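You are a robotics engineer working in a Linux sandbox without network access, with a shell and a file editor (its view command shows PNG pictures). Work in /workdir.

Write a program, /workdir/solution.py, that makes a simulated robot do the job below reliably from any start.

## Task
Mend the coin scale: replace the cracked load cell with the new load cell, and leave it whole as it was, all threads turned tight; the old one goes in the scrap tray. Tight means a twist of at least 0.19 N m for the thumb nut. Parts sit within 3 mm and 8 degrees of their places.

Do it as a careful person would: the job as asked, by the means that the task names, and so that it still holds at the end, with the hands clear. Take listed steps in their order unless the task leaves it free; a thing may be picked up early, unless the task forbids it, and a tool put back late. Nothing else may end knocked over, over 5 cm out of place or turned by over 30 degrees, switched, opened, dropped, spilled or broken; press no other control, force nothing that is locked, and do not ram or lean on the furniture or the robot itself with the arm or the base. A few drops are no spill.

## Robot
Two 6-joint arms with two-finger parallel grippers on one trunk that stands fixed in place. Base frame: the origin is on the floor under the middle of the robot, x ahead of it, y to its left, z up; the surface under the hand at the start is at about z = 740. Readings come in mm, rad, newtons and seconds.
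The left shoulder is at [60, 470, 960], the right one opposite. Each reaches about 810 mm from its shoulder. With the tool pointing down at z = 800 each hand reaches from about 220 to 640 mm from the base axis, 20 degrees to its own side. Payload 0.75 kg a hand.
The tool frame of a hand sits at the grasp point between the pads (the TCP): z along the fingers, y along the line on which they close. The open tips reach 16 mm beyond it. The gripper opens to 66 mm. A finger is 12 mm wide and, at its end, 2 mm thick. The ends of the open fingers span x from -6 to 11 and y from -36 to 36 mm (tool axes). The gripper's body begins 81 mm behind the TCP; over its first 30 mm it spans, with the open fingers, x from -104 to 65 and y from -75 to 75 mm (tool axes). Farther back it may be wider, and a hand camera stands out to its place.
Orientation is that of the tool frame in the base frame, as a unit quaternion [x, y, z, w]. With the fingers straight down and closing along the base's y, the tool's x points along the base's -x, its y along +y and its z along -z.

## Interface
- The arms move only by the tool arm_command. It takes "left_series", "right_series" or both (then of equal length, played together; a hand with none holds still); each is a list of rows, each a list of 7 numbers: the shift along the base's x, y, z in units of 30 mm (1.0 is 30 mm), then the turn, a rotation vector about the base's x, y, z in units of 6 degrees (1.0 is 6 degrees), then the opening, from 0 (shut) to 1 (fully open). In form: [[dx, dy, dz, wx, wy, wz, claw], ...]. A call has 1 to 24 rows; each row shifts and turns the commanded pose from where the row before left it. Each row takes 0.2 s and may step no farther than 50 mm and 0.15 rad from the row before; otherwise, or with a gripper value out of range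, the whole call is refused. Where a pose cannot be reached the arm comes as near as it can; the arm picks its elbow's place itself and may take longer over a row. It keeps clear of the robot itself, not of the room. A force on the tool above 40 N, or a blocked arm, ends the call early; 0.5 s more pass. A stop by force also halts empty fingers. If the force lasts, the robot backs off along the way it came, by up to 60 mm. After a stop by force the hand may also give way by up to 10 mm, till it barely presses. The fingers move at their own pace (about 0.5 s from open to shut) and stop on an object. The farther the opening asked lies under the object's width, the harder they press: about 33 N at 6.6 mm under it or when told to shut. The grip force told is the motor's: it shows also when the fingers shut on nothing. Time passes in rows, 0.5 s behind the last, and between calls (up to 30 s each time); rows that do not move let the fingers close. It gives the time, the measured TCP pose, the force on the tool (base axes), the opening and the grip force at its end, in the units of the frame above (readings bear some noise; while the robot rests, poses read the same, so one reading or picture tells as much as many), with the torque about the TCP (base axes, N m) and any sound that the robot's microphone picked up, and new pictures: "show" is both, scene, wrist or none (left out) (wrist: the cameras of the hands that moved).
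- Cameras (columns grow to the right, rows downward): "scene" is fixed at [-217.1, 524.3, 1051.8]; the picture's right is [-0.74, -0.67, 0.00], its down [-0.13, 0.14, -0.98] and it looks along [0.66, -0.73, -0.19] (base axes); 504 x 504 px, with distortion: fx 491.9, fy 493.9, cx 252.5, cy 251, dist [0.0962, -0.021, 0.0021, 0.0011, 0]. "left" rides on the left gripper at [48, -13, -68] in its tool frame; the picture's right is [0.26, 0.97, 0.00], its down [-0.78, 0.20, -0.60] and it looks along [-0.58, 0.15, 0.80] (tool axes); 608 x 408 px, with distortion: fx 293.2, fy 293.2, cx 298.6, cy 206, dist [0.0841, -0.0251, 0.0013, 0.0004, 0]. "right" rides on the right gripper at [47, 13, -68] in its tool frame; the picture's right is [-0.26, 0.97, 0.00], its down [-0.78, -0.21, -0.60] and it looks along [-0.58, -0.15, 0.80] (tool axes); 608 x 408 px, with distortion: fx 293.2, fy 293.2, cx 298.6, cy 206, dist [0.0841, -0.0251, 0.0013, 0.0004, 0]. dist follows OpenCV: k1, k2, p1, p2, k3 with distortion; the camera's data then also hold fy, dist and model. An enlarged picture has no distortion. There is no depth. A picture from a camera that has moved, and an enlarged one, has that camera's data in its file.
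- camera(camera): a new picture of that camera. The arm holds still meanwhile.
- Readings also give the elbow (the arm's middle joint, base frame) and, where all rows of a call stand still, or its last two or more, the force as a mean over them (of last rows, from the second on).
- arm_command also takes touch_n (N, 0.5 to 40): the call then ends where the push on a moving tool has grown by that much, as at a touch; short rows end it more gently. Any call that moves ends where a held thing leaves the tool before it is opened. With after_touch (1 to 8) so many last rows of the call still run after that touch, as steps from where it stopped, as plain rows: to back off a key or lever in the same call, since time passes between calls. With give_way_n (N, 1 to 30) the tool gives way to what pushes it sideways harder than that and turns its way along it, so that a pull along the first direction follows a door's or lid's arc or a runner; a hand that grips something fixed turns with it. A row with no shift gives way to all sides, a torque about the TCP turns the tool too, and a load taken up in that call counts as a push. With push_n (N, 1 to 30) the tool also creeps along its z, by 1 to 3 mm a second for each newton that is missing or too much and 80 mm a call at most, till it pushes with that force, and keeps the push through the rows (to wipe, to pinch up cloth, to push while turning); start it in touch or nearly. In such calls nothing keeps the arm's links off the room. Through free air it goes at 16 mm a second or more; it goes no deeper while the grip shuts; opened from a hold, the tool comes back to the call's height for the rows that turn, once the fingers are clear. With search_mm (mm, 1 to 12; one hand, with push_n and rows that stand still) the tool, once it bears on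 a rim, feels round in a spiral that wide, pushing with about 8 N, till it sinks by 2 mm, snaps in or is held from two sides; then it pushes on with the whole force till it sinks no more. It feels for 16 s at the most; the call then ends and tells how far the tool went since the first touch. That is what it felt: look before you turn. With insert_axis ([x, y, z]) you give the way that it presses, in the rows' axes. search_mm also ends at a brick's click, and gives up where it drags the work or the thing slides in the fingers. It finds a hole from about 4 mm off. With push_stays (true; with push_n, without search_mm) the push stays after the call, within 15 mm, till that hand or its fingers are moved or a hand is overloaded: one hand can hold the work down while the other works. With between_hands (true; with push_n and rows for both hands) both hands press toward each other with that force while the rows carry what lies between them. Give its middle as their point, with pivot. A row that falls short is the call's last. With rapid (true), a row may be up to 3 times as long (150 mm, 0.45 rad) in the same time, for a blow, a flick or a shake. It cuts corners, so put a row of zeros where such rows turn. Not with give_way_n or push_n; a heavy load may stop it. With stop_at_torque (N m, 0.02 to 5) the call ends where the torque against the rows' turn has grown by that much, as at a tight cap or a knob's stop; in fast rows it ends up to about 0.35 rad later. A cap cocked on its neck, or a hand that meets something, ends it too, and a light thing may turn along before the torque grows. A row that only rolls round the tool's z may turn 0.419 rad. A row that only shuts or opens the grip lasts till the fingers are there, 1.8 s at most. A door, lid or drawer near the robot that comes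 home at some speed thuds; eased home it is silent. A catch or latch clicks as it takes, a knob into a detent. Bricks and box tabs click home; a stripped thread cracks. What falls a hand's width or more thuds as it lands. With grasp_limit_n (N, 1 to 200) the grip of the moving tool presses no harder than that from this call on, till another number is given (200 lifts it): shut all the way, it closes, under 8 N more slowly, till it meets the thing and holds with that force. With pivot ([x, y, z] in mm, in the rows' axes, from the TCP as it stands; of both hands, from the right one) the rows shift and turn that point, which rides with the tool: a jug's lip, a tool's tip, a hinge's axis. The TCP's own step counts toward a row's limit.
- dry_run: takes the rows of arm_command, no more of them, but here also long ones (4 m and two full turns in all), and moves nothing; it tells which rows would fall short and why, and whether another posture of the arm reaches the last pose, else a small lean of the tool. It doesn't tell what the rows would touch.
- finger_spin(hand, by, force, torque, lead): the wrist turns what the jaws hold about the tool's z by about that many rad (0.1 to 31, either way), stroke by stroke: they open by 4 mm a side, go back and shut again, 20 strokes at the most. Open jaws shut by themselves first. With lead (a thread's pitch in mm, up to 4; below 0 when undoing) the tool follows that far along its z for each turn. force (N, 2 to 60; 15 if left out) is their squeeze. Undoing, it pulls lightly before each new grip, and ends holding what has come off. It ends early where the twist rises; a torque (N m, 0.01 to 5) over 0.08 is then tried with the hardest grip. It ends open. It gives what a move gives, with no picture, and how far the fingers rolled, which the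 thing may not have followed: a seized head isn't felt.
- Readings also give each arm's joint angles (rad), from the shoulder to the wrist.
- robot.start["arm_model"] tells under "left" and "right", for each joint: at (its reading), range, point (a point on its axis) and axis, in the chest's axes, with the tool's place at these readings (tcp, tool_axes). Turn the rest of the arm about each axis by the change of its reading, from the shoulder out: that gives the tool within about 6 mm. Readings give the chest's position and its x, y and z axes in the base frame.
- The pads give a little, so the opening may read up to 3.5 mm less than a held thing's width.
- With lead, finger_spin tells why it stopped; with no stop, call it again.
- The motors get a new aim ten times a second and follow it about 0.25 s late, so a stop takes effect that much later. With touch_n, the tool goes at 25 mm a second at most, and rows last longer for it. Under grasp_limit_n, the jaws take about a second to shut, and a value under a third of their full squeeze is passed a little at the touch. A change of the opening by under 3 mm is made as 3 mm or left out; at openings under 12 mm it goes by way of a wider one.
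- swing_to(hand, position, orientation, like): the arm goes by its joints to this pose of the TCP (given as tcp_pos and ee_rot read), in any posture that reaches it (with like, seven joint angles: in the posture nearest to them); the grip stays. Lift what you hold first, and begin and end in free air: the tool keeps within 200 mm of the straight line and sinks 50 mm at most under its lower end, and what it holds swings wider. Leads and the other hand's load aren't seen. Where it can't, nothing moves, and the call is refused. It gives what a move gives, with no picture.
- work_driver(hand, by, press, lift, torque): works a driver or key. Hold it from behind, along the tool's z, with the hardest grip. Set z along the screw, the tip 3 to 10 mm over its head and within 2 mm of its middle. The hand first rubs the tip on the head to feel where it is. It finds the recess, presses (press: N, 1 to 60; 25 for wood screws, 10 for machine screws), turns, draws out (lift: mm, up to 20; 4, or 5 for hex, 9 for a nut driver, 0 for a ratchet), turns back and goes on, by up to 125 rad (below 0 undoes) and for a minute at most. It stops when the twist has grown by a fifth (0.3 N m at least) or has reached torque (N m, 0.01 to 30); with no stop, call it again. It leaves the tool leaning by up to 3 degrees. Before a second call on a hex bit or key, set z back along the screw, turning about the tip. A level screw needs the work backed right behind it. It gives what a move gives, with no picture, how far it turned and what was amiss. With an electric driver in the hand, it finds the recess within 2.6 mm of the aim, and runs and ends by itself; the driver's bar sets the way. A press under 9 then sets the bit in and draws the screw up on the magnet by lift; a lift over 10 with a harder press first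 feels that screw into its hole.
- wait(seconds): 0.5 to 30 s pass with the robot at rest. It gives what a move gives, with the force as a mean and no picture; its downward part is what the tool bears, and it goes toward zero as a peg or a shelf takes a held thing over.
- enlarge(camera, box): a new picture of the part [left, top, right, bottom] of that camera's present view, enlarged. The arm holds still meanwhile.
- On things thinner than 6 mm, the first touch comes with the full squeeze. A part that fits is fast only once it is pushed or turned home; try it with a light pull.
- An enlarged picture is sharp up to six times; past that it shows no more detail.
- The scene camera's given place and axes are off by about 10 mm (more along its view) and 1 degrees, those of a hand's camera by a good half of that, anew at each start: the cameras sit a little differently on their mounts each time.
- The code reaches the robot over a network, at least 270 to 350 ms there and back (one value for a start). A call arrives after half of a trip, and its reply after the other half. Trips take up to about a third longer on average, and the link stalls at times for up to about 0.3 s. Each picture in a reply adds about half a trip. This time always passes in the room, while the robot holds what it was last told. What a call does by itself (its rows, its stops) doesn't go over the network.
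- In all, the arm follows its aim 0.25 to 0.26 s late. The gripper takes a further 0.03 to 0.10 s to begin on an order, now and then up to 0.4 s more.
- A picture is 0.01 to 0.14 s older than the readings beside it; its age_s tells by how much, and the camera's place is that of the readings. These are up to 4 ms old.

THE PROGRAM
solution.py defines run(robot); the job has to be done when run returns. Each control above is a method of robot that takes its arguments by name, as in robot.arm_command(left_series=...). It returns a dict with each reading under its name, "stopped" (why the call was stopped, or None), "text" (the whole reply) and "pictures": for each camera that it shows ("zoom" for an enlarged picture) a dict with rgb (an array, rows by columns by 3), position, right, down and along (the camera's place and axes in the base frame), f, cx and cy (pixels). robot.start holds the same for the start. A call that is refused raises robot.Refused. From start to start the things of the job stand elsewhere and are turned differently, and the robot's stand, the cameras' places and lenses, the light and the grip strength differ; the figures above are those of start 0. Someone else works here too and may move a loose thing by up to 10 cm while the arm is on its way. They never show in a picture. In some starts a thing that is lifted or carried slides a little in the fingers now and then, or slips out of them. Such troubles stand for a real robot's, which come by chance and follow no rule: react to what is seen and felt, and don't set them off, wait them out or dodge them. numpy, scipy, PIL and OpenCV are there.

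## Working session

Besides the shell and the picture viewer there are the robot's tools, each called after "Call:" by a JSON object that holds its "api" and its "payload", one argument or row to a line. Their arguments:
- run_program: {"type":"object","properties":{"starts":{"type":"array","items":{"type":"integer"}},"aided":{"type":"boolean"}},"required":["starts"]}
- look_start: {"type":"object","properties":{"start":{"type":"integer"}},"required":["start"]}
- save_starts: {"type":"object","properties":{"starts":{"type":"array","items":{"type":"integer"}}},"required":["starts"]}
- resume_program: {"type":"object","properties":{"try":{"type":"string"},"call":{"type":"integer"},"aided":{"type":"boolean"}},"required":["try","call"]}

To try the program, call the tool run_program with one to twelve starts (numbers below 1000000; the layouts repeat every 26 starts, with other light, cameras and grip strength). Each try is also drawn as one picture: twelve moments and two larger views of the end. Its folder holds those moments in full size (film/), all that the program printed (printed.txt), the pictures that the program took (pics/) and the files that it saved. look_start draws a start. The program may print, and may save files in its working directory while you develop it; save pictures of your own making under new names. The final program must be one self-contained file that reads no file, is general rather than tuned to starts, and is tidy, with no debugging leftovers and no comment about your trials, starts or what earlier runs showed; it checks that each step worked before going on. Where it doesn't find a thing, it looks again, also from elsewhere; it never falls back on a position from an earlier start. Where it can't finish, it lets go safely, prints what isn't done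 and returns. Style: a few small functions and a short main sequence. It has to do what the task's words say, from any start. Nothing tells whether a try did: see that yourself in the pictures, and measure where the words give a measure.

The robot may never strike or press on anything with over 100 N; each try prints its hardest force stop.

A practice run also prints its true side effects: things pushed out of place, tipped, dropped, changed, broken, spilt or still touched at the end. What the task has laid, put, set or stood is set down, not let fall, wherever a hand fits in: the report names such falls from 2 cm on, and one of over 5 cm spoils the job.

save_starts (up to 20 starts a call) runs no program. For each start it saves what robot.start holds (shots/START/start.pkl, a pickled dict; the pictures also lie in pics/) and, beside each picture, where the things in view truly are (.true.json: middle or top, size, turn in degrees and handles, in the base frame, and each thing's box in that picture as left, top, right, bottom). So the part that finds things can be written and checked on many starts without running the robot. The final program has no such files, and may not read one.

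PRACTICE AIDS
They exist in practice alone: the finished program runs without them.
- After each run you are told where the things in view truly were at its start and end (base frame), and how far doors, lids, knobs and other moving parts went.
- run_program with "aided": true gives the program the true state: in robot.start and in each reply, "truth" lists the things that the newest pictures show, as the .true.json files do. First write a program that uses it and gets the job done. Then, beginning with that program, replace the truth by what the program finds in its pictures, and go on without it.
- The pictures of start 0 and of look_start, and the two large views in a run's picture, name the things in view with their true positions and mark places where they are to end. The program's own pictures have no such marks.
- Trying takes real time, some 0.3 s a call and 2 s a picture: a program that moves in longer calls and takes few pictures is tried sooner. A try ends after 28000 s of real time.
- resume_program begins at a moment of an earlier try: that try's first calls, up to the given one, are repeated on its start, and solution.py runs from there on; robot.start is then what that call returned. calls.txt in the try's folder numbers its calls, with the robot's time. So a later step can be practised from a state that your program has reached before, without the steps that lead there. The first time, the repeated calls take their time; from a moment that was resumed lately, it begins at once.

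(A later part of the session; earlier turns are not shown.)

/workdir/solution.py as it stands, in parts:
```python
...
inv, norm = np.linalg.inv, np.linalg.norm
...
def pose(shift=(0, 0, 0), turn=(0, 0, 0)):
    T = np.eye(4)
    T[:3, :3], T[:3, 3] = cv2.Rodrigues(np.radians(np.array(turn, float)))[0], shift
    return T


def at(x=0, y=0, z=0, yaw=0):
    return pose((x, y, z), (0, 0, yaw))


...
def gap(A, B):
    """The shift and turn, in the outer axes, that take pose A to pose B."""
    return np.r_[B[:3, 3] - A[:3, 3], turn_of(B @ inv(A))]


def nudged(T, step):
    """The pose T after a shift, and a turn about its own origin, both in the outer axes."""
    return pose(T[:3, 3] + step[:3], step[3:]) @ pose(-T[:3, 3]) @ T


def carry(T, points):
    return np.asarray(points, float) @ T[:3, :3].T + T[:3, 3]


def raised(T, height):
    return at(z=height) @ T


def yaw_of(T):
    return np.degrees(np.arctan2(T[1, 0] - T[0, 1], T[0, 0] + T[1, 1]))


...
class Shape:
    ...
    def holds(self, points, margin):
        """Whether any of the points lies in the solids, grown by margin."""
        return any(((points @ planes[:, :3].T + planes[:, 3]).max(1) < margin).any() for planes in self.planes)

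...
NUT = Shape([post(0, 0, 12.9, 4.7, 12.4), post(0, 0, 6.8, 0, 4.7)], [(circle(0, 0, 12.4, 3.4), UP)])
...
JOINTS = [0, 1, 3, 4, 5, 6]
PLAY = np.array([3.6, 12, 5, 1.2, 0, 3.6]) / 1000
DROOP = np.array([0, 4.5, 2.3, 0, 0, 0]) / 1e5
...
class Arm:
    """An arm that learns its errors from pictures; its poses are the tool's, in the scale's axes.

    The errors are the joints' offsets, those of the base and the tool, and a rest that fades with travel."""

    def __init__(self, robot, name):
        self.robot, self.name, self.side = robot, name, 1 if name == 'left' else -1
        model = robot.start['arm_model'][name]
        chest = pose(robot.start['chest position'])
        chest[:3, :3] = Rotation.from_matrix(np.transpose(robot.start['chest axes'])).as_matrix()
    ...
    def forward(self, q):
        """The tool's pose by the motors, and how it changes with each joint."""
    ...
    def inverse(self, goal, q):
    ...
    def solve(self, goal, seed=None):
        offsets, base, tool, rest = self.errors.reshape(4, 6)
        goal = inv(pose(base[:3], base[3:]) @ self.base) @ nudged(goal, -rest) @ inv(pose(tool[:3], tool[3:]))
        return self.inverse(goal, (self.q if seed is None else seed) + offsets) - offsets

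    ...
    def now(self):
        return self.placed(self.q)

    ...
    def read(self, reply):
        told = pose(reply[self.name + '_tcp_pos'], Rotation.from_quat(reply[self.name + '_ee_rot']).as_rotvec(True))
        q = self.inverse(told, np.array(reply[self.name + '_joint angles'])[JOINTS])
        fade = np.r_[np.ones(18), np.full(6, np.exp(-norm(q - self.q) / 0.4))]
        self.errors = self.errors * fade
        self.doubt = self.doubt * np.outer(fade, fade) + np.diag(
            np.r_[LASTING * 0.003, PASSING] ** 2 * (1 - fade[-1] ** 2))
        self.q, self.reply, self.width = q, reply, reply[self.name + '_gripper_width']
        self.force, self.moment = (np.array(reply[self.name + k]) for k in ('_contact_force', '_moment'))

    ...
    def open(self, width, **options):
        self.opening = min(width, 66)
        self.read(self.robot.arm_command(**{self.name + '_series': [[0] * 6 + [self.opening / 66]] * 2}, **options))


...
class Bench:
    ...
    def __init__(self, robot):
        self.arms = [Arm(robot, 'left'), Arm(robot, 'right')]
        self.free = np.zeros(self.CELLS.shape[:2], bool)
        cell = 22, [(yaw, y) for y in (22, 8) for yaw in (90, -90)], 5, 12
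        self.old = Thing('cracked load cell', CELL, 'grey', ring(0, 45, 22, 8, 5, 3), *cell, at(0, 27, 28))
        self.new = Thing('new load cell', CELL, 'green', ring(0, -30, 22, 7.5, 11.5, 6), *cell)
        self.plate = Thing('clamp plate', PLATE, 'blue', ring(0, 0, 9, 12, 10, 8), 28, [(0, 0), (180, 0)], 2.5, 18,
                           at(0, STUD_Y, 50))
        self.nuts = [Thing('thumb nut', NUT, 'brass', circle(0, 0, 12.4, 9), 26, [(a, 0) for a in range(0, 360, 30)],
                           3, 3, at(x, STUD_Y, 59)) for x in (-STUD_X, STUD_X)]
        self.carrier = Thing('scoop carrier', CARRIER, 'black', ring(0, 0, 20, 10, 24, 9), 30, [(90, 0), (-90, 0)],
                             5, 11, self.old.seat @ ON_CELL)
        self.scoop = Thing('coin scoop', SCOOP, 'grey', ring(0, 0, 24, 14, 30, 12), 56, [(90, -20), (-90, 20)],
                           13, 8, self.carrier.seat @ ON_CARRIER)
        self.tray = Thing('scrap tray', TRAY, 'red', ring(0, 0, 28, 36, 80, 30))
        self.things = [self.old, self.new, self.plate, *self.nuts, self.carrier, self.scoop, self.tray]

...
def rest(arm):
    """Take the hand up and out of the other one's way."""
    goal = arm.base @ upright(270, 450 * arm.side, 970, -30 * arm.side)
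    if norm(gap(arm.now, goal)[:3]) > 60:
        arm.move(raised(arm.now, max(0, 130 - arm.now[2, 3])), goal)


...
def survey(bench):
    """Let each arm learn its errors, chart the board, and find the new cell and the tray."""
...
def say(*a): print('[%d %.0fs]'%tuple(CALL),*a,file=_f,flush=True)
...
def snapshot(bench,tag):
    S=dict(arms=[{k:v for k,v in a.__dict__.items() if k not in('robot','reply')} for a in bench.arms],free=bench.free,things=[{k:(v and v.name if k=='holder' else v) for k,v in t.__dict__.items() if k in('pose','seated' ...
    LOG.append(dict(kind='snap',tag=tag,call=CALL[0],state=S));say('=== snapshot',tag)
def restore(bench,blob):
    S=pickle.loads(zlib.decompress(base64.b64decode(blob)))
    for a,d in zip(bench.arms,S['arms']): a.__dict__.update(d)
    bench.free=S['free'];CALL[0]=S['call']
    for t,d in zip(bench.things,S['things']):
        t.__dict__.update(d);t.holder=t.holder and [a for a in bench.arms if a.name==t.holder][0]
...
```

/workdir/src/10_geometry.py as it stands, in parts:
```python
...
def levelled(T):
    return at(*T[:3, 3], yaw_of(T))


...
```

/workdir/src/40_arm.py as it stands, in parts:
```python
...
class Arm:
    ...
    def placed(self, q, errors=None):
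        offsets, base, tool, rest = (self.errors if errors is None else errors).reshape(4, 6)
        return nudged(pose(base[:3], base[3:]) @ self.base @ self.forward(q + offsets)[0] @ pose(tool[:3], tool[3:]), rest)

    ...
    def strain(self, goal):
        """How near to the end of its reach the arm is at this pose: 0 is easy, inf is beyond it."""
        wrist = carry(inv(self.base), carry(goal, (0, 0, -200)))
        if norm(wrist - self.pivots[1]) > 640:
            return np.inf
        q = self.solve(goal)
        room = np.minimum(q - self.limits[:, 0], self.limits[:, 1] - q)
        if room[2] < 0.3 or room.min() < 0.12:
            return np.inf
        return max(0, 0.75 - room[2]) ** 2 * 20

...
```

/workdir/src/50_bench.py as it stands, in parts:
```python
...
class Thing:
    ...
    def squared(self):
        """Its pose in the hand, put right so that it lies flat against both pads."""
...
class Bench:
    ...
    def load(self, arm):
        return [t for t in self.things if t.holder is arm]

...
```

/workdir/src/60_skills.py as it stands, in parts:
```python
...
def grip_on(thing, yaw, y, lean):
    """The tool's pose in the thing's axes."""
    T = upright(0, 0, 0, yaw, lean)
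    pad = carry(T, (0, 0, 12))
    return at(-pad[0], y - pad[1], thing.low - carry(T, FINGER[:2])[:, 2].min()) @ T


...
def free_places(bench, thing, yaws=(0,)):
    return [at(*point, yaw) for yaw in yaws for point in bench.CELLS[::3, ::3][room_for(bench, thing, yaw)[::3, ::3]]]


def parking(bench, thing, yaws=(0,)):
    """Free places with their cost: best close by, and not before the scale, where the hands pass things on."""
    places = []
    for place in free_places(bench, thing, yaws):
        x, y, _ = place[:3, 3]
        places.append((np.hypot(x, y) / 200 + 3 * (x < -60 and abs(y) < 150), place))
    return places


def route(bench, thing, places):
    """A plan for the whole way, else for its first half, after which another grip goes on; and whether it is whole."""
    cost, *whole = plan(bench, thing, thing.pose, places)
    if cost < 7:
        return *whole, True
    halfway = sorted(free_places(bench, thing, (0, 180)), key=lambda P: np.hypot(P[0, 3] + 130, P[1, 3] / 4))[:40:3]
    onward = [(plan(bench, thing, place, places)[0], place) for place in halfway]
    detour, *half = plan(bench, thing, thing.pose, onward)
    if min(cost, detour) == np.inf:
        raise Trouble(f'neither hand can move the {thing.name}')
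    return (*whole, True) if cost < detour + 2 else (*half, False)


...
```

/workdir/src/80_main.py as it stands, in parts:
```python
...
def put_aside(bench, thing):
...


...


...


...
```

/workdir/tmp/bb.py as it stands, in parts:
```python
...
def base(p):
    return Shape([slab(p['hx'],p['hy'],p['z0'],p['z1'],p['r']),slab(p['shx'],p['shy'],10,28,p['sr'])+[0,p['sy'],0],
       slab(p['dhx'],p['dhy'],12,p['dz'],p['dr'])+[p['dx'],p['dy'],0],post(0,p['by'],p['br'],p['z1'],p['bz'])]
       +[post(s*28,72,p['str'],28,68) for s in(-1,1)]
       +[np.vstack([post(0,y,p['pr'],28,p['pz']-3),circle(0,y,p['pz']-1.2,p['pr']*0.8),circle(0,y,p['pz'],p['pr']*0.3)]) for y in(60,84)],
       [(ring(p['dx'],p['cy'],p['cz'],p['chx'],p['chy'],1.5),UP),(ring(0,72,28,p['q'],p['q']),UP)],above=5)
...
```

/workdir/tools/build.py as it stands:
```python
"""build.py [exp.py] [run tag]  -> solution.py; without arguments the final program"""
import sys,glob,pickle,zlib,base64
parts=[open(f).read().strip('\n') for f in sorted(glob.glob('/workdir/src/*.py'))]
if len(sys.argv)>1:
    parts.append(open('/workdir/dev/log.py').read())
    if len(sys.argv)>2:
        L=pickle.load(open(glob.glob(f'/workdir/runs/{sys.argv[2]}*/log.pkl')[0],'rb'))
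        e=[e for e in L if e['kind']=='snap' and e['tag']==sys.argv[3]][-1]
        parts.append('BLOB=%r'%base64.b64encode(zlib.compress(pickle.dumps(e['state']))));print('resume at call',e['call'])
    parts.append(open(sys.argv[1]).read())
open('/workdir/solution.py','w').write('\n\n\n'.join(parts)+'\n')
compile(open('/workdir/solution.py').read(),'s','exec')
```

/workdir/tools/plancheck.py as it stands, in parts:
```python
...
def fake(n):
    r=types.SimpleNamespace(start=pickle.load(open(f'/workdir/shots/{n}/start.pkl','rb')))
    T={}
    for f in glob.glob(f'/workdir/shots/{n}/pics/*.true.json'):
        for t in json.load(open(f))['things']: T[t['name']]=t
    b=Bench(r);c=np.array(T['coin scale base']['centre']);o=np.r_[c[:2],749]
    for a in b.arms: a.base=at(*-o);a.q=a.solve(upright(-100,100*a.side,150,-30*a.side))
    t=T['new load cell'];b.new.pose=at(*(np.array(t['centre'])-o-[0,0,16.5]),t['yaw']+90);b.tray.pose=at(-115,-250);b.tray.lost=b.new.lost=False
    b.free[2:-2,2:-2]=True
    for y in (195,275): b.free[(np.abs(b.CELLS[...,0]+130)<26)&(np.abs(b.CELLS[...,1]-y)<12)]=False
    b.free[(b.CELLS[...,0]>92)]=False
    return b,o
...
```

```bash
            return self.put_on()
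        nut.pose = best_place(bench, arm, nut, self.grip, places)[1]
        take(bench, arm, nut, self.grip)
        insert(bench, arm, nut, nut.seat @ at(0, 0, THREAD, self.yaw))
        nut.pose, nut.holder = raised(nut.seat, THREAD), None
        self.swing(-self.span, 8, 3)

    def do_up(self):
        """Turn the nut down till it has twice stopped the hand on its seat."""
        stops = 0
        for _ in range(6 + 3600 // self.span):
            self.regrip(-1)
            far = self.height - 1 > PITCH * self.span / 360
            self.arm.open(0)
            check_grip(self.arm, self.nut)
            step = 3 if stops else 8 if self.lean or not far else 24
            stop = self.swing(-(40 if stops else self.span), step, 2.5 if self.height > THREAD - 1 else 1,
                              stop_at_torque=TIGHT if stops or far else TIGHT / 2)
            stops = stops + 1 if stop and not far else 0
            if stops == 2:
                self.arm.move(self.hand(self.yaw) @ at(z=-20), pace=12, opening=self.nut.width + 12)
                self.measure(self.bench.look(self.arm))
                self.nut.seated = self.height < 1
                if self.nut.seated:
                    self.nut.pose = self.nut.seat
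                    return
                break
        raise Trouble('the thumb nut did not get tight')
E
cat > src/80_main.py <<'E'
# ---------------------------------------------------------------- the steps of the job

def on_stud(nut):
    return norm(gap(nut.seat, nut.pose)[:2]) < 3 and nut.pose[2, 3] < STUD_TOP


def put_aside(bench, thing):
    bring(bench, thing, parking(bench, thing))


def unscrew(bench, nut):
    if not on_stud(nut):
        return put_aside(bench, nut)
    spinner = Spinner(bench, nut)
    spinner.undo()
    park(bench, spinner.arm, nut, spinner.middle + np.array([0, -60, 60]))


def scrap(bench, cell):
    bring(bench, cell, [(0, levelled(bench.tray.pose) @ IN_TRAY @ at(yaw=yaw)) for yaw in (0, 180)], lay_in_tray)


def refit(bench, thing):
    seats = {bench.new: bench.old.seat, bench.plate: bench.plate.seat}
    if thing is bench.carrier:
        seats[thing] = bench.new.pose @ ON_CELL
    if thing is bench.scoop:
        seats[thing] = bench.carrier.pose @ ON_CARRIER
    bring(bench, thing, [(0, seats[thing])], seat_on)


def screw_on(bench, nut):
    spinner = Spinner(bench, nut)
    if not on_stud(nut):
        spinner.put_on()
    spinner.do_up()
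E
python3 - <<'E'
s=open('/workdir/dev/log.py').read()
s=s.replace("def _follow(r,arm,path,free=True,**o):\n","def _follow(r,arm,path,free=True,**o):\n    if not len(path): return\n")
s=s.replace("def _spot(r,bench,arm,photo,thing,*a,**k):\n    L=LOG[-1];say('  spot',thing.name,'held' if thing.holder else '',r,","def _spot(r,bench,arm,photo,thing,*a,**k):\n    L=LOG[-1];say('  spot',thing.name,'held' if thing.holder else '',r,")
s=s.replace("say('  discover',thing.name,r,s6(thing.pose) if r else '')","say('  discover',thing.name,'' if thing.lost else s6(thing.pose))")
s=s.replace("('pose','seated','holder','grip')","('pose','seated','holder','lost')")
s=s.replace("def _meas(r,s): say('HEIGHT %.2f'%s.height,'yaw',s.yaw)\nwrap(Spinner,'measure',_meas)","def _meas(r,s,photo): say('HEIGHT %.2f'%s.height,r,'yaw',s.yaw)\nwrap(Spinner,'spot',_meas)\ndef _swing(r,s,angle,step,down=0,**o): say('SWING %.0f step %d down %.1f -> yaw %.1f'%(angle,step,down,s.yaw),'off',gap(s.hand(s.yaw),s.arm.now))\nwrap(Spinner,'swing',_swing)\ndef _ho(r,bench,arm,thing,seat): say('OVER',thing.name,'depth',thing.depth,gap(seat,arm.now@thing.pose))\nwrap(None,'height_over',_ho)")
s=s.replace("t.__dict__.update(d);","t.__dict__.update(d);t.lost=d.get('lost',t.pose is None);")
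s=s.replace("'F',arm.force,'M',arm.moment,'w',arm.width,o or '',r or '')","'off',((arm.aim-arm.q)*1000).round(),'F',arm.force,'M',arm.moment,'w',arm.width,o or '',r or '')")
s=s.replace("'dq',((arm.q-path[-1])*1000).round(1),","")
open('/workdir/dev/log.py','w').write(s)
E
sed -i 's/t.pose=place;t.seated=False/t.pose=place;t.seated=False/; s/b.tray.pose=at(-115,-250)/b.tray.pose=at(-115,-250);b.tray.lost=b.new.lost=False/' tools/plancheck.py
timeout 500 python3 tools/plancheck.py 0 1 2 3 6 13
```

```text
0 [458. -20.] 3s scoop r0→(4,-176,0) c0.0 | carrier r0→(4,-272,0) c0.4 | SPIN l lean 0 span 320 | nut l0→(4,148,0) c0.0 | SPIN l lean 14 span 170 | nut l8→(-44,148,0) c0.8 | plate l0→(4,196,0) c0.1 | cra r0→(-115,-250,0) c2.3 | new l8→(0,27,0) c1.7 | plate l0→(0,72,0) c0.1 | nut l8→(28,72,0) c0.8 | nut l0→(-28,72,0) c0.0 | carrier r0→(0,-25,0) c0.4 | scoop r0→(0,-25,0) c0.0
1 [508.  80.] 5s scoop l8→(4,172,0) c1.0 | carrier l16→(-68,160,0) c1.6 | SPIN l lean 0 span 320 | nut l0→(-56,256,0) c0.0 | SPIN l lean 0 span 320 | nut l0→(4,268,0) c0.0 | plate l0→(4,316,0) c0.0 | cra l0→(-128,-56,180) c0.0 | cra r0→(-115,-250,0) c0.0 | new l0→(0,27,0) c0.0 | plate l0→(0,72,0) c0.0 | nut l0→(28,72,0) c0.0 | nut l0→(-28,72,0) c0.0 | carrier l16→(0,-25,0) c1.6 | scoop l8→(0,-25,0) c1.0
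2 [ 508. -120.] 10s scoop r0→(4,-176,0) c0.0 | carrier r0→(4,-272,0) c0.0 | SPIN r lean 14 span 220 | nut r16→(-56,148,0) c1.6 | SPIN r lean 20 span 100 | nut r24→(-68,196,0) c2.4 | plate r16→(-128,4,0) c1.6 | cra r8→(-115,-250,0) c0.9 | new l0→(-128,100,0) c0.0 | new r8→(0,27,0) c0.9 | plate r16→(0,72,0) c1.6 | nut r24→(28,72,0) c2.4 | nut r16→(-28,72,0) c1.6 | carrier r0→(0,-25,0) c0.0 | scoop r0→(0,-25,0) c0.0
3 [458.  30.] 2s scoop r0→(4,-176,0) c0.9 | carrier l16→(4,148,0) c1.6 | SPIN l lean 0 span 320 | nut l0→(-56,148,0) c0.0 | SPIN l lean 0 span 320 | nut l0→(-68,268,0) c0.0 | plate l0→(4,304,0) c0.0 | cra r30→(-115,-250,0) c3.9 | new l0→(0,27,0) c0.0 | plate l0→(0,72,0) c0.0 | nut l0→(28,72,0) c0.0 | nut l0→(-28,72,0) c0.0 | carrier l16→(0,-25,0) c1.6 | scoop r0→(0,-25,0) c0.9
6 [458. -70.] 9s scoop r0→(4,-176,0) c0.0 | carrier r0→(4,-272,0) c0.0 | SPIN l lean 8 span 160 | nut l8→(4,148,0) c0.8 | SPIN l lean 20 span 100 | nut l16→(-44,148,0) c1.6 | plate l16→(28,196,0) c1.7 | cra r8→(-115,-250,0) c0.8 | new l0→(-140,4,0) c0.0 | new r8→(0,27,0) c0.8 | plate l16→(0,72,0) c1.7 | nut l16→(28,72,0) c1.6 | nut l8→(-28,72,0) c0.8 | carrier r0→(0,-25,0) c0.0 | scoop r0→(0,-25,0) c0.0
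13 [458.  80.] 4s scoop r24→(4,-176,0) c2.5 | carrier l0→(4,148,0) c0.0 | SPIN l lean 0 span 320 | nut l0→(-56,148,0) c0.0 | SPIN l lean 0 span 320 | nut l0→(40,268,0) c0.0 | plate l0→(-32,304,0) c0.0 | cra l0→(-140,-32,180) c0.0 | cra r0→(-115,-250,0) c0.0 | new l0→(0,27,0) c0.0 | plate l0→(0,72,0) c0.0 | nut l0→(28,72,0) c0.0 | nut l0→(-28,72,0) c0.0 | carrier l0→(0,-25,0) c0.0 | scoop r24→(0,-25,0) c2.5
```

```bash
cd /workdir && cat > exp/e10.py <<'E'
@harness
def run(robot):
    b=Bench(robot)
    if robot.start['clock']>1:
        restore(b,BLOB)
        for a in b.arms: a.read(robot.start)
    else:
        survey(b);snapshot(b,'surveyed')
        for t in (b.scoop,b.carrier): put_aside(b,t);snapshot(b,t.name.split()[-1])
        for k,t in enumerate(b.nuts): unscrew(b,t);snapshot(b,'nut%d'%k)
        put_aside(b,b.plate);snapshot(b,'plate')
        scrap(b,b.old);snapshot(b,'old')
    refit(b,b.new);snapshot(b,'new')
    refit(b,b.plate);snapshot(b,'plate2')
    for k,t in enumerate(b.nuts[::-1]): screw_on(b,t);snapshot(b,'tight%d'%k)
    for t in (b.carrier,b.scoop): refit(b,t);snapshot(b,t.name.split()[-1]+'2')
    for a in b.arms: rest(a)
E
cat > tools/fake.py <<'E'
"""fake.py START... : runs solution.py against a kinematic stand-in with stubbed vision (logic check only)"""
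import sys,os,pickle,glob,json,types,numpy as np
os.makedirs('/workdir/tmp/fake',exist_ok=True);os.chdir('/workdir/tmp/fake')
exec(compile(open('/workdir/solution.py').read(),'solution.py','exec'))
EV=os.environ.get('EV','');rng=np.random.default_rng(int(os.environ.get('SEED',0)))
class Refused(Exception): pass
class Fake:
    Refused=Refused
    def __init__(s,n):
        s.start=pickle.load(open(f'/workdir/shots/{n}/start.pkl','rb'));s.r={k:v for k,v in s.start.items() if k!='pictures'};T={}
        for f in glob.glob(f'/workdir/shots/{n}/pics/*.true.json'):
            for t in json.load(open(f))['things']: T[t['name']]=t
        s.o=np.r_[T['coin scale base']['centre'][:2],749];s.b=Bench(s);t=T['new load cell']
        s.b.new.pose=at(*(np.array(t['centre'])-s.o)[:2],0,t['yaw']+90);s.b.tray.pose=at(-115,-250)
        s.turns={};s.cmd={};s.lifts=0
        for a in s.b.arms: a.base=at(*-s.o);s.cmd[a.name]=a.forward(a.aim)[0];a.w=66
        for t in s.b.nuts: t.turns=0;t.on=True
    def floor(s,t,P):
        x,y,z=P[:3,3];seats={s.b.new:s.b.old.seat,s.b.carrier:at(0,-25,50),s.b.scoop:at(0,-25,61.9)}
        seat=seats.get(t,t.seat)
        if norm(gap(seat,P)[:2])<5: return seat[2,3]+(0 if t not in s.b.nuts else min(t.turns,6))
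        return 4 if norm(gap(s.b.tray.pose,P)[:2])<40 else 0
    def arm_command(s,stop_at_torque=None,rapid=False,touch_n=None,**kw):
        stop=None
        for a in s.b.arms:
            rows=kw.get(a.name+'_series')
            if rows is None: continue
            assert 1<=len(rows)<=24
            for r in rows:
                r=np.array(r);k=3 if rapid else 1;s.r['clock']+=0.2
                assert norm(r[:3])*30<=50*k and norm(r[3:6])*6<=8.594*k and 0<=r[6]<=1,r
                s.cmd[a.name]=nudged(s.cmd[a.name],np.r_[r[:3]*30,r[3:6]*6]);aim=a.inverse(s.cmd[a.name],a.q);lev=a.forward(aim)[1][2]
                c=aim-DROOP*lev+rng.normal(0,0.001,6);band=PLAY+DRAG*abs(lev);before=a.now;a.q=np.clip(a.q,c-band,c+band)
                if (a.q<a.limits[:,0]).any() or (a.q>a.limits[:,1]).any(): print('LIMIT',a.name,a.q,s.r['clock'])
                want=r[6]*66;held=s.b.load(a)
                if held and want>held[0].width:
                    t=held[0];t.pose,t.holder=levelled(a.now@t.pose),None;f=s.floor(t,t.pose)
                    if t.pose[2,3]-f>3: print('FALL',t.name,t.pose[2,3]-f)
                    t.pose[2,3]=f;held=[]
                    if t in s.b.nuts and f>50: t.pose[:2,3]=t.seat[:2,3]
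                if not held and want<a.w:
                    for t in s.b.things[:-1]:
                        p=carry(inv(t.pose)@a.now,[(0,0,12)])
                        if not t.holder and want<t.width<a.w and t.shape.holds(p,1): t.pose,t.holder=inv(a.now)@t.pose,a;t.pose=t.squared();held=[t];t.z0=a.now[2,3];t.up=False;break
                a.w=held[0].width-0.6 if held else want
                for t in held:
                    P=a.now@t.pose
                    if t in s.b.nuts and norm(gap(t.seat,P)[:2])<5 and P[2,3]<67.5:
                        d=yaw_of(a.now@inv(before))/360;t.turns=min(6.0,t.turns+d)
                        if t.turns<-0.06-(stop_at_torque or 9)/3 and d<0 or t.turns<-0.25: stop='torque'
                    f=s.floor(t,P)
                    if P[2,3]<f or (t in s.b.nuts and t.turns<6): a.q=a.solve(raised(a.now,f-P[2,3]))
                    if not t.up and a.now[2,3]>t.z0+14:
                        t.up=True;s.lifts+=1
                        if f'slip{s.lifts},' in EV+',':
                            P=a.now@t.pose;t.holder=None;t.pose=at(*((P[:2,3]+[6,5]) if P[2,3]<40 else (-100,150)),0,yaw_of(P)+20);a.w=0;stop='slipped';print('SLIP',t.name)
                if stop: break
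            T=a.forward(a.q)[0];s.r[a.name+'_tcp_pos']=T[:3,3];s.r[a.name+'_ee_rot']=Rotation.from_matrix(T[:3,:3]).as_quat()
            q=np.zeros(7);q[JOINTS]=a.q;s.r[a.name+'_joint angles']=q;s.r[a.name+'_gripper_width']=a.w
        s.r['clock']+=0.85
        if 'move' in EV and not hasattr(s,'moved') and s.lifts>=6 and any(norm(gap(a.now,s.b.new.pose)[:3])<150 for a in s.b.arms):
            s.moved=1;s.b.new.pose=at(-120,120,0,70);s.b.tray.pose=at(-100,-290,0,20);print('MOVED')
        return dict(s.r,stopped=stop,text='')
    def camera(s,camera): s.r['clock']+=0.9;return dict(s.r,pictures={camera:None},text='')
class Photo:
    def __init__(s,p): pass
def twin(b,t): return F.b.things[b.things.index(t)]
def true(t): return t.holder.now@t.pose if t.holder else t.pose
def spot(b,arm,photo,t,guess,spread,reach=0):
    P=true(twin(b,t));P=inv(arm.now)@P if t.holder else P
    if t.shape is NUT: P=P@at(yaw=yaw_of(inv(P)@guess))
    ok=norm(gap(P,guess)[:3])<3+3*max(spread[:3]) and norm(gap(P,guess)[3:])<25
    if ok: t.pose=P
    say('  spot',t.name,ok);return ok
def discover(b,arm,photo,t,*a):
    P=true(twin(b,t))
    if norm(gap(P,arm.now)[:2])<170: t.pose,t.lost=P,False
    say('  discover',t.name,not t.lost)
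def chart(b,arm,photo): b.free[2:-4,2:-2]=True
def calibrate_camera(arm): arm.mount=np.eye(4);return True
def find_scale(b,arm): arm.base=at(*-F.o);return True
Bench.spot,Bench.discover,Bench.chart,Bench.sight_scale=spot,discover,chart,lambda *a:True
for n in map(int,sys.argv[1:]):
    F=Fake(n);run(F)
    print(n,'%.0fs'%F.r['clock'],'calls',CALL[0],[(t.name.split()[-1],true(t)[:3,3].round(),round(yaw_of(true(t)))) for t in F.b.things],[round(t.turns,2) for t in F.b.nuts],flush=True);CALL[0]=0
E
python3 tools/build.py exp/e10.py 018_start13 pins && timeout 500 python3 tools/fake.py 13 0 2; grep -E 'snapshot' tmp/fake/log.txt | tr '\n' ' '
```

```text
resume at call 293
Traceback (most recent call last):
  File "solution.py", line 1309, in run
  File "solution.py", line 1338, in run
  File "solution.py", line 1210, in put_aside
  File "solution.py", line 1015, in bring
  File "solution.py", line 966, in take
  File "solution.py", line 956, in lift
  File "solution.py", line 942, in check_grip
Trouble: the fingers do not hold the scoop carrier

13 99s calls 45 [('cell', array([ 0., 27., 28.]), 0), ('cell', array([-25., 232.,   0.]), 69), ('plate', array([ 0., 72., 50.]), 0), ('nut', array([-28.,  72.,  59.]), 0), ('nut', array([28., 72., 59.]), 0), ('carrier', array([  0., -25.,  50.]), 0), ('scoop', array([-128.,  161.,    0.]), 0), ('tray', array([-115., -250.,    0.]), 0)] [0, 0]
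Traceback (most recent call last):
  File "solution.py", line 1309, in run
  File "solution.py", line 1338, in run
  File "solution.py", line 1210, in put_aside
  File "solution.py", line 1015, in bring
  File "solution.py", line 966, in take
  File "solution.py", line 956, in lift
  File "solution.py", line 942, in check_grip
Trouble: the fingers do not hold the scoop carrier

0 105s calls 47 [('cell', array([-0., 27., 28.]), 0), ('cell', array([-110.,  242.,    0.]), 12), ('plate', array([ 0., 72., 50.]), 0), ('nut', array([-28.,  72.,  59.]), 0), ('nut', array([28., 72., 59.]), 0), ('carrier', array([  0., -25.,  50.]), 0), ('scoop', array([   3., -176.,    0.]), 0), ('tray', array([-115., -250.,    0.]), 0)] [0, 0]
Traceback (most recent call last):
  File "solution.py", line 1309, in run
  File "solution.py", line 1338, in run
  File "solution.py", line 1210, in put_aside
  File "solution.py", line 1015, in bring
  File "solution.py", line 966, in take
  File "solution.py", line 956, in lift
  File "solution.py", line 942, in check_grip
Trouble: the fingers do not hold the scoop carrier

2 83s calls 39 [('cell', array([-0., 27., 28.]), 0), ('cell', array([-14., 214.,   0.]), 11), ('plate', array([ 0., 72., 50.]), 0), ('nut', array([-28.,  72.,  59.]), 0), ('nut', array([28., 72., 59.]), 0), ('carrier', array([  0., -25.,  50.]), 0), ('scoop', array([   3., -176.,    0.]), 0), ('tray', array([-115., -250.,    0.]), 0)] [0, 0]
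[26 67s] === snapshot surveyed [39 90s] === snapshot scoop [27 70s] === snapshot surveyed [40 92s] === snapshot scoop [20 52s] === snapshot surveyed [33 74s] === snapshot scoop 
```

```bash
cd /workdir && sed -i 's/for t in s.b.things\[:-1\]:/for t in sorted(s.b.things[:-1],key=lambda t:-t.width):/' tools/fake.py && timeout 550 python3 tools/fake.py 13 0 2; grep -E 'snapshot' tmp/fake/log.txt | tr '\n' ' '
```

```text
13 738s calls 361 [('cell', array([-113., -249.,    4.]), 0), ('cell', array([-1., 27., 28.]), 0), ('plate', array([-1., 72., 50.]), 0), ('nut', array([-28.,  72.,  59.]), -178), ('nut', array([28., 72., 59.]), -178), ('carrier', array([ -1., -26.,  50.]), 0), ('scoop', array([ -1., -26.,  62.]), 0), ('tray', array([-115., -250.,    0.]), 0)] [np.float64(-0.16), np.float64(-0.16)]
LIMIT left [ 0.9   1.22  0.42 -0.35  1.68  1.7 ] 229.04999999999708
LIMIT left [ 0.9   1.33  0.32 -0.34  1.81  1.74] 229.24999999999707
LIMIT left [ 0.88  1.25  0.4  -0.28  1.69  2.11] 230.89999999999702
LIMIT left [ 0.88  1.27  0.42 -0.28  1.64  2.11] 231.099999999997
LIMIT left [ 0.88  1.27  0.42 -0.28  1.64  2.11] 231.299999999997
LIMIT left [ 0.89  1.22  0.51 -0.32  1.54  1.94] 231.499999999997
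LIMIT left [ 0.9   1.27  0.4  -0.35  1.52  1.74] 231.69999999999698
Traceback (most recent call last):
  File "solution.py", line 1309, in run
  File "solution.py", line 1339, in run
  File "solution.py", line 1217, in unscrew
  File "solution.py", line 1150, in undo
  File "solution.py", line 1142, in regrip
  File "solution.py", line 1132, in measure
Trouble: the thumb nut is not on its stud

0 236s calls 104 [('cell', array([ 0., 27., 28.]), 0), ('cell', array([-110.,  242.,    0.]), 12), ('plate', array([ 0., 72., 50.]), 0), ('nut', array([  3., 149.,   0.]), -120), ('nut', array([ 8., 92.,  0.]), -170), ('carrier', array([   5., -273.,    0.]), 0), ('scoop', array([   4., -176.,    0.]), 0), ('tray', array([-115., -250.,    0.]), 0)] [np.float64(6.0), np.float64(0.45)]
Traceback (most recent call last):
  File "solution.py", line 1309, in run
  File "solution.py", line 1342, in run
  File "solution.py", line 1231, in refit
  File "solution.py", line 1014, in bring
  File "solution.py", line 1264, in g
  File "solution.py", line 894, in route
Trouble: neither hand can move the new load cell

2 533s calls 230 [('cell', array([-115., -250.,    4.]), 0), ('cell', array([-14., 214.,   0.]), 11), ('plate', array([-129.,    4.,    0.]), 0), ('nut', array([-117.,  160.,    0.]), 135), ('nut', array([-56., 148.,   0.]), -170), ('carrier', array([   3., -272.,    0.]), 0), ('scoop', array([   4., -176.,    0.]), 0), ('tray', array([-115., -250.,    0.]), 0)] [6.0, 6.0]
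[26 67s] === snapshot surveyed [39 90s] === snapshot scoop [52 111s] === snapshot carrier [89 199s] === snapshot nut0 [126 289s] === snapshot nut1 [139 311s] === snapshot plate [173 376s] === snapshot old [196 414s] === snapshot new [217 445s] === snapshot plate2 [269 562s] === snapshot tight0 [320 676s] === snapshot tight1 [339 705s] === snapshot carrier2 [360 734s] === snapshot scoop2 [27 70s] === snapshot surveyed [40 92s] === snapshot scoop [54 118s] === snapshot carrier [92 211s] === snapshot nut0 [22 56s] === snapshot surveyed [35 78s] === snapshot scoop [48 99s] === snapshot carrier [110 272s] === snapshot nut0 [202 481s] === snapshot nut1 [215 503s] === snapshot plate [230 533s] === snapshot old 
```

```bash
cd /workdir && timeout 550 python3 tools/fake.py 0 >/dev/null; sed -n '/snapshot nut0/,$p' tmp/fake/log.txt | cut -c1-220 | head -40; python3 - <<'E'
import pickle,numpy as np
s=pickle.load(open('/workdir/shots/0/start.pkl','rb'));print(np.array(s['arm_model']['left']['range']).round(2).tolist())
E
```

```text
[92 211s] === snapshot nut0
[92 211s] SPINNER left lean 20 span 190 middle 335
[93 216s] move left 17 to [ 30.05  75.56 105.92] err [ 0.76  0.17  7.2  -0.29 -0.32 -0.13] off [ -4. -18. -13.   1.   1.  -4.] F [-0.9 -0.1  0.2] M [-0.03 -0.05  0.02] w 40.0  
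[94 217s]   spot thumb nut True
[94 217s] HEIGHT 0.00 True yaw None
[95 218s] move left 3 to [30.05 75.56 94.92] err [ 0.66  0.49  5.12 -0.11 -0.17  0.04] off [  0. -17.  -1.   2.  -0.  -6.] F [-0.9 -0.1  0.2] M [-0.03 -0.05  0.02] w 40.0  
[96 219s] move left 1 to [30.11 75.6  94.92] err [ 0.38 -0.11  2.59 -0.12 -0.24 -0.16] off [ -0. -16.  -9.   2.   0.  -3.] F [-0.9 -0.1  0.2] M [-0.03 -0.05  0.02] w 40.0  
[97 220s]   spot thumb nut True
[97 220s] HEIGHT 0.00 True yaw None
[98 221s] move left 2 to [30.05 75.56 81.12] err [ 0.4   0.31  3.36 -0.11 -0.03  0.05] off [  4. -16.  -2.  -1.  -1.  -5.] F [-0.9 -0.1  0.2] M [-0.03 -0.05  0.02] w 40.0  
[99 222s] move left 1 to [30.1  75.61 81.12] err [ 0.09 -0.02  1.38 -0.04 -0.07 -0.04] off [  0. -16.  -9.   2.  -1.  -4.] F [-0.9 -0.1  0.2] M [-0.03 -0.05  0.02] w 40.0  
[100 225s] move left 7 to [28.   76.1  82.49] err [-0.62 -0.71  0.08 -0.04 -0.01 -0.11] off [  4. -49.  -4.  -1.   2.   5.] F [-0.9 -0.1  0.2] M [-0.03 -0.05  0.02] w 25.4 {'opening': 0} 
[100 225s] SWING 30 step 5 down 0.0 -> yaw 269.9 off [-0.63 -0.71  1.46 -0.04 -0.01  0.  ]
[101 230s] move left 18 to [ 6.83 87.87 79.27] err [  0.2    0.16 -55.71  -0.18  -0.1   -0.03] off [  -4.   51. -341.  -13.  253.  -71.] F [-0.9 -0.1  0.2] M [-0.03 -0.05  0.02] w 25.4 {'opening': None} 
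[101 230s] SWING 160 step 9 down 0.0 -> yaw 430.3 off [-19.6   19.9  -57.56  -0.76   0.39   0.  ]
[103 238s] move left 16 to [30.05 75.55 23.56] err [ 0.93 -0.77  3.94 -0.24 -0.25 -0.15] off [ -5. -15. -12.  -0.  -0.  -2.] F [-0.9 -0.1  0.2] M [-0.03 -0.05  0.02] w 38.0 {'opening': 38} 
[103 238s] SWING -190 step 12 down 0.0 -> yaw 239.8 off [  0.92  -0.76 -53.62  -0.24  -0.25  -0.  ]
[104 239s]   spot thumb nut False
[104 239s] HEIGHT 0.00 False yaw 239.84627699204833
[104 239s] Traceback (most recent call last):
  File "solution.py", line 1309, in run
  File "solution.py", line 1339, in run
  File "solution.py", line 1217, in unscrew
  File "solution.py", line 1150, in undo
  File "solution.py", line 1142, in regrip
  File "solution.py", line 1132, in measure
Trouble: the thumb nut is not on its stud

[104 239s] cpu 3.588474697
[[-3.05, 3.05], [-1.82, 1.22], [0.0, 0.0], [0.03, 3.11], [-3.05, 3.05], [-1.83, 2.2], [-3.05, 3.05]]
```

```bash
cd /workdir && cat > tmp/dbg.py <<'E'
import sys;sys.argv=['x']
exec(open('/workdir/tools/plancheck.py').read())
b,o=fake(0);a=b.arms[0];nut=b.nuts[1];g=grip_on(nut,0,0,20);q=a.q
for yaw in range(220,450,10):
    T=nut.seat@at(yaw=yaw)@g;q=a.solve(T,q);q2=a.solve(raised(T,29))
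    print(yaw,q,gap(a.placed(q),T)[:3],'%.2f'%a.strain(raised(T,29)),q2,gap(a.placed(q2),raised(T,29))[:3],norm(carry(inv(a.base),carry(raised(T,29),(0,0,-200)))-a.pivots[1]).round())
E
python3 tmp/dbg.py
```

```text
220 [ 0.66  1.38  0.1   0.35  1.83 -1.71] [ 18.37 -15.14  30.69] inf [ 0.66  1.25  0.16  0.34  1.79 -1.72] [ 6.23 -5.9   1.45] 614.0
230 [ 0.65  1.12  0.51  0.35  1.53 -1.63] [ 0. -0.  0.] inf [ 0.65  1.12  0.42  0.35  1.61 -1.6 ] [ 0. -0.  0.] 602.0
240 [ 0.66  1.02  0.71  0.35  1.37 -1.5 ] [ 0. -0.  0.] 0.30 [ 0.66  1.    0.66  0.35  1.44 -1.48] [ 0. -0.  0.] 590.0
250 [ 0.66  0.95  0.85  0.35  1.25 -1.36] [ 0. -0.  0.] 0.00 [ 0.66  0.92  0.81  0.34  1.31 -1.33] [ 0. -0.  0.] 577.0
260 [ 0.67  0.89  0.96  0.34  1.14 -1.2 ] [ 0. -0.  0.] 0.00 [ 0.67  0.86  0.93  0.33  1.2  -1.17] [ 0. -0. -0.] 566.0
270 [ 0.68  0.85  1.05  0.31  1.04 -1.02] [ 0. -0.  0.] 0.00 [ 0.68  0.81  1.02  0.3   1.11 -1.  ] [ 0. -0. -0.] 555.0
280 [ 0.7   0.81  1.12  0.27  0.96 -0.83] [ 0. -0.  0.] 0.00 [ 0.7   0.77  1.09  0.26  1.02 -0.81] [ 0. -0. -0.] 547.0
290 [ 0.72  0.79  1.17  0.21  0.89 -0.62] [ 0. -0. -0.] 0.00 [ 0.72  0.75  1.14  0.2   0.96 -0.6 ] [ 0. -0. -0.] 540.0
300 [ 0.74  0.77  1.2   0.14  0.84 -0.38] [ 0. -0. -0.] 0.00 [ 0.74  0.73  1.18  0.13  0.91 -0.37] [ 0. -0.  0.] 535.0
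310 [ 0.76  0.76  1.22  0.05  0.82 -0.14] [ 0. -0. -0.] 0.00 [ 0.76  0.72  1.19  0.05  0.88 -0.14] [ 0. -0. -0.] 532.0
320 [ 0.79  0.76  1.22 -0.04  0.82  0.11] [ 0.   -0.01 -0.01] 0.00 [ 0.79  0.72  1.19 -0.04  0.88  0.11] [ 0. -0. -0.] 532.0
330 [ 0.81  0.77  1.21 -0.13  0.84  0.36] [ 0. -0. -0.] 0.00 [ 0.81  0.73  1.18 -0.12  0.91  0.35] [ 0. -0. -0.] 534.0
340 [ 0.83  0.78  1.17 -0.21  0.88  0.59] [ 0. -0. -0.] 0.00 [ 0.83  0.74  1.15 -0.2   0.95  0.57] [ 0. -0.  0.] 539.0
350 [ 0.85  0.81  1.12 -0.27  0.95  0.8 ] [ 0. -0. -0.] 0.00 [ 0.85  0.77  1.09 -0.25  1.02  0.78] [ 0.  0. -0.] 546.0
360 [ 0.87  0.84  1.06 -0.31  1.03  1.  ] [ 0. -0.  0.] 0.00 [ 0.87  0.81  1.03 -0.3   1.1   0.98] [ 0. -0.  0.] 554.0
370 [ 0.88  0.89  0.97 -0.34  1.13  1.18] [ 0. -0.  0.] 0.00 [ 0.88  0.85  0.94 -0.33  1.19  1.15] [ 0. -0.  0.] 565.0
380 [ 0.89  0.94  0.86 -0.35  1.24  1.34] [ 0. -0.  0.] 0.00 [ 0.89  0.91  0.83 -0.34  1.3   1.31] [ 0. -0.  0.] 576.0
390 [ 0.9   1.01  0.73 -0.35  1.36  1.49] [ 0. -0.  0.] 0.22 [ 0.9   0.99  0.68 -0.35  1.43  1.46] [ 0. -0.  0.] 588.0
400 [ 0.9   1.11  0.54 -0.35  1.51  1.62] [ 0. -0.  0.] 2.13 [ 0.9   1.1   0.46 -0.35  1.59  1.59] [ 0. -0.  0.] 601.0
410 [ 0.89  1.33  0.1  -0.35  1.77  1.71] [ 3.05 -3.11  0.57] inf [ 0.89  1.23  0.19 -0.35  1.77  1.71] [ 5.02 -5.18  1.13] 613.0
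420 [ 0.89  1.13  0.5  -0.31  1.63  1.94] [ 16.04 -16.14   2.81] inf [ 0.89  1.24  0.18 -0.33  1.83  1.87] [ 13.34 -13.33   3.19] 625.0
430 [ 0.88  1.33  0.1  -0.3   1.88  2.04] [ 19.65 -19.61   3.22] inf [ 0.88  1.27  0.14 -0.3   1.9   2.03] [ 21.59 -21.41   4.92] 636.0
440 [ 0.87  1.13  0.5  -0.25  1.73  2.26] [ 31.47 -31.08   4.87] inf [ 0.87  1.27  0.14 -0.27  1.95  2.2 ] [ 28.9  -28.37   6.27] 647.0
```

```bash
cd /workdir && cat > tools/sub.py <<'E'
def sub(f,a,b):
    f='/workdir/src/'+f if not f.startswith('/') else f
    s=open(f).read();assert s.count(a)==1,(f,a,s.count(a));open(f,'w').write(s.replace(a,b))
E
python3 - <<'E'
exec(open('/workdir/tools/sub.py').read())
sub('40_arm.py','''        if room[2] < 0.3 or room.min() < 0.12:''','''        if room[2] < 0.3 or room.min() < 0.12 or norm(gap(self.placed(q), goal)) > 0.5:''')
sub('60_skills.py','''def parking(bench, thing, yaws=(0,)):
    """Free places with their cost: best close by, and not before the scale, where the hands pass things on."""
    places = []
    for place in free_places(bench, thing, yaws):
        x, y, _ = place[:3, 3]
        places.append((np.hypot(x, y) / 200 + 3 * (x < -60 and abs(y) < 150), place))
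    return places
''','''def off_middle(bench, place):
    """How far a place is from the stretch before the scale where the hands pass things on; 1 at its rim."""
    x, y, _ = place[:3, 3] - (-135, bench.arms[0].base[1, 3], 0)
    return max(abs(x) / 70, abs(y) / 130)


def parking(bench, thing, yaws=(0,)):
    """Free places with their cost: best close by, and out of the way."""
    return [(norm(place[:2, 3]) / 200 + 4 * (off_middle(bench, place) < 1), place)
            for place in free_places(bench, thing, yaws)]
''')
sub('60_skills.py','''key=lambda P: np.hypot(P[0, 3] + 130, P[1, 3] / 4))[:40:3]''','''key=lambda place: off_middle(bench, place))[:90:5]''')
E
python3 tools/build.py exp/e10.py 018_start13 pins && (timeout 550 python3 tools/fake.py 0 2 6 > tmp/f1.txt & sleep 1; sed 's#tmp/fake#tmp/fake2#g' tools/fake.py > tmp/fake2.py; timeout 550 python3 tmp/fake2.py 1 3 4 8 > tmp/f2.txt; wait); cat tmp/f1.txt tmp/f2.txt | sed 's/array//g;s/np.float64//g'
```

```text
resume at call 293
0 912s calls 428 [('cell', ([-115., -250.,    4.]), 0), ('cell', ([ 0., 28., 28.]), 0), ('plate', ([-0., 72., 50.]), 0), ('nut', ([-28.,  72.,  59.]), -139), ('nut', ([28., 72., 59.]), 107), ('carrier', ([ -0., -25.,  50.]), 0), ('scoop', ([ -0., -25.,  62.]), 0), ('tray', ([-115., -250.,    0.]), 0)] [(-0.16), (-0.16)]
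Traceback (most recent call last):
  File "solution.py", line 1312, in run
  File "solution.py", line 1347, in run
  File "solution.py", line 1241, in screw_on
  File "solution.py", line 1190, in do_up
  File "solution.py", line 945, in check_grip
Trouble: the fingers do not hold the thumb nut

2 875s calls 413 [('cell', ([-115., -251.,    4.]), 0), ('cell', ([-0., 27., 28.]), 0), ('plate', ([-0., 72., 50.]), 0), ('nut', ([-103., -116.,    0.]), 134), ('nut', ([28., 72., 59.]), -175), ('carrier', ([   4., -153.,    0.]), 0), ('scoop', ([-128.,  -19.,    0.]), 0), ('tray', ([-115., -250.,    0.]), 0)] [6.0, (-0.13)]
6 1146s calls 534 [('cell', ([-115., -250.,    4.]), 0), ('cell', ([ 0., 27., 28.]), 0), ('plate', ([-0., 72., 50.]), 0), ('nut', ([-28.,  72.,  59.]), 101), ('nut', ([28., 72., 59.]), -169), ('carrier', ([  0., -25.,  50.]), 0), ('scoop', ([ -0., -26.,  62.]), 0), ('tray', ([-115., -250.,    0.]), 0)] [(-0.16), (-0.17)]
1 727s calls 353 [('cell', ([-115., -251.,    4.]), 0), ('cell', ([ 0., 27., 28.]), 0), ('plate', ([-0., 72., 50.]), 0), ('nut', ([-28.,  72.,  59.]), -178), ('nut', ([28., 72., 59.]), -178), ('carrier', ([  1., -24.,  50.]), 0), ('scoop', ([  0., -24.,  62.]), 0), ('tray', ([-115., -250.,    0.]), 0)] [(-0.16), (-0.16)]
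FALL thumb nut 92.22871033641138
Traceback (most recent call last):
  File "solution.py", line 1312, in run
  File "solution.py", line 1347, in run
  File "solution.py", line 1241, in screw_on
  File "solution.py", line 1187, in do_up
  File "solution.py", line 1145, in regrip
  File "solution.py", line 1135, in measure
Trouble: the thumb nut is not on its stud

3 585s calls 282 [('cell', ([-116., -250.,    4.]), 0), ('cell', ([-0., 27., 28.]), 0), ('plate', ([ 1., 72., 50.]), 0), ('nut', ([-32.,  76.,   0.]), -79), ('nut', ([28., 72., 59.]), -178), ('carrier', ([  4., 148.,   0.]), 0), ('scoop', ([-129.,  101.,    0.]), 0), ('tray', ([-115., -250.,    0.]), 0)] [(5.58), (-0.16)]
Traceback (most recent call last):
  File "solution.py", line 1312, in run
  File "solution.py", line 1347, in run
  File "solution.py", line 1241, in screw_on
  File "solution.py", line 1190, in do_up
  File "solution.py", line 945, in check_grip
Trouble: the fingers do not hold the thumb nut

4 887s calls 419 [('cell', ([-116., -250.,    4.]), 0), ('cell', ([ 0., 27., 28.]), 0), ('plate', ([-0., 72., 50.]), 0), ('nut', ([-104., -116.,    0.]), 135), ('nut', ([28., 72., 59.]), 143), ('carrier', ([   3., -152.,    0.]), 0), ('scoop', ([-129.,  -20.,    0.]), 0), ('tray', ([-115., -250.,    0.]), 0)] [6.0, (-0.13)]
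8 1189s calls 560 [('cell', ([-115., -250.,    4.]), 0), ('cell', ([ 0., 27., 28.]), 0), ('plate', ([-0., 73., 50.]), 0), ('nut', ([-28.,  72.,  59.]), 101), ('nut', ([28., 72., 59.]), -68), ('carrier', ([  0., -24.,  50.]), 0), ('scoop', ([ -0., -24.,  62.]), 0), ('tray', ([-115., -250.,    0.]), 0)] [(-0.16), (-0.16)]
```

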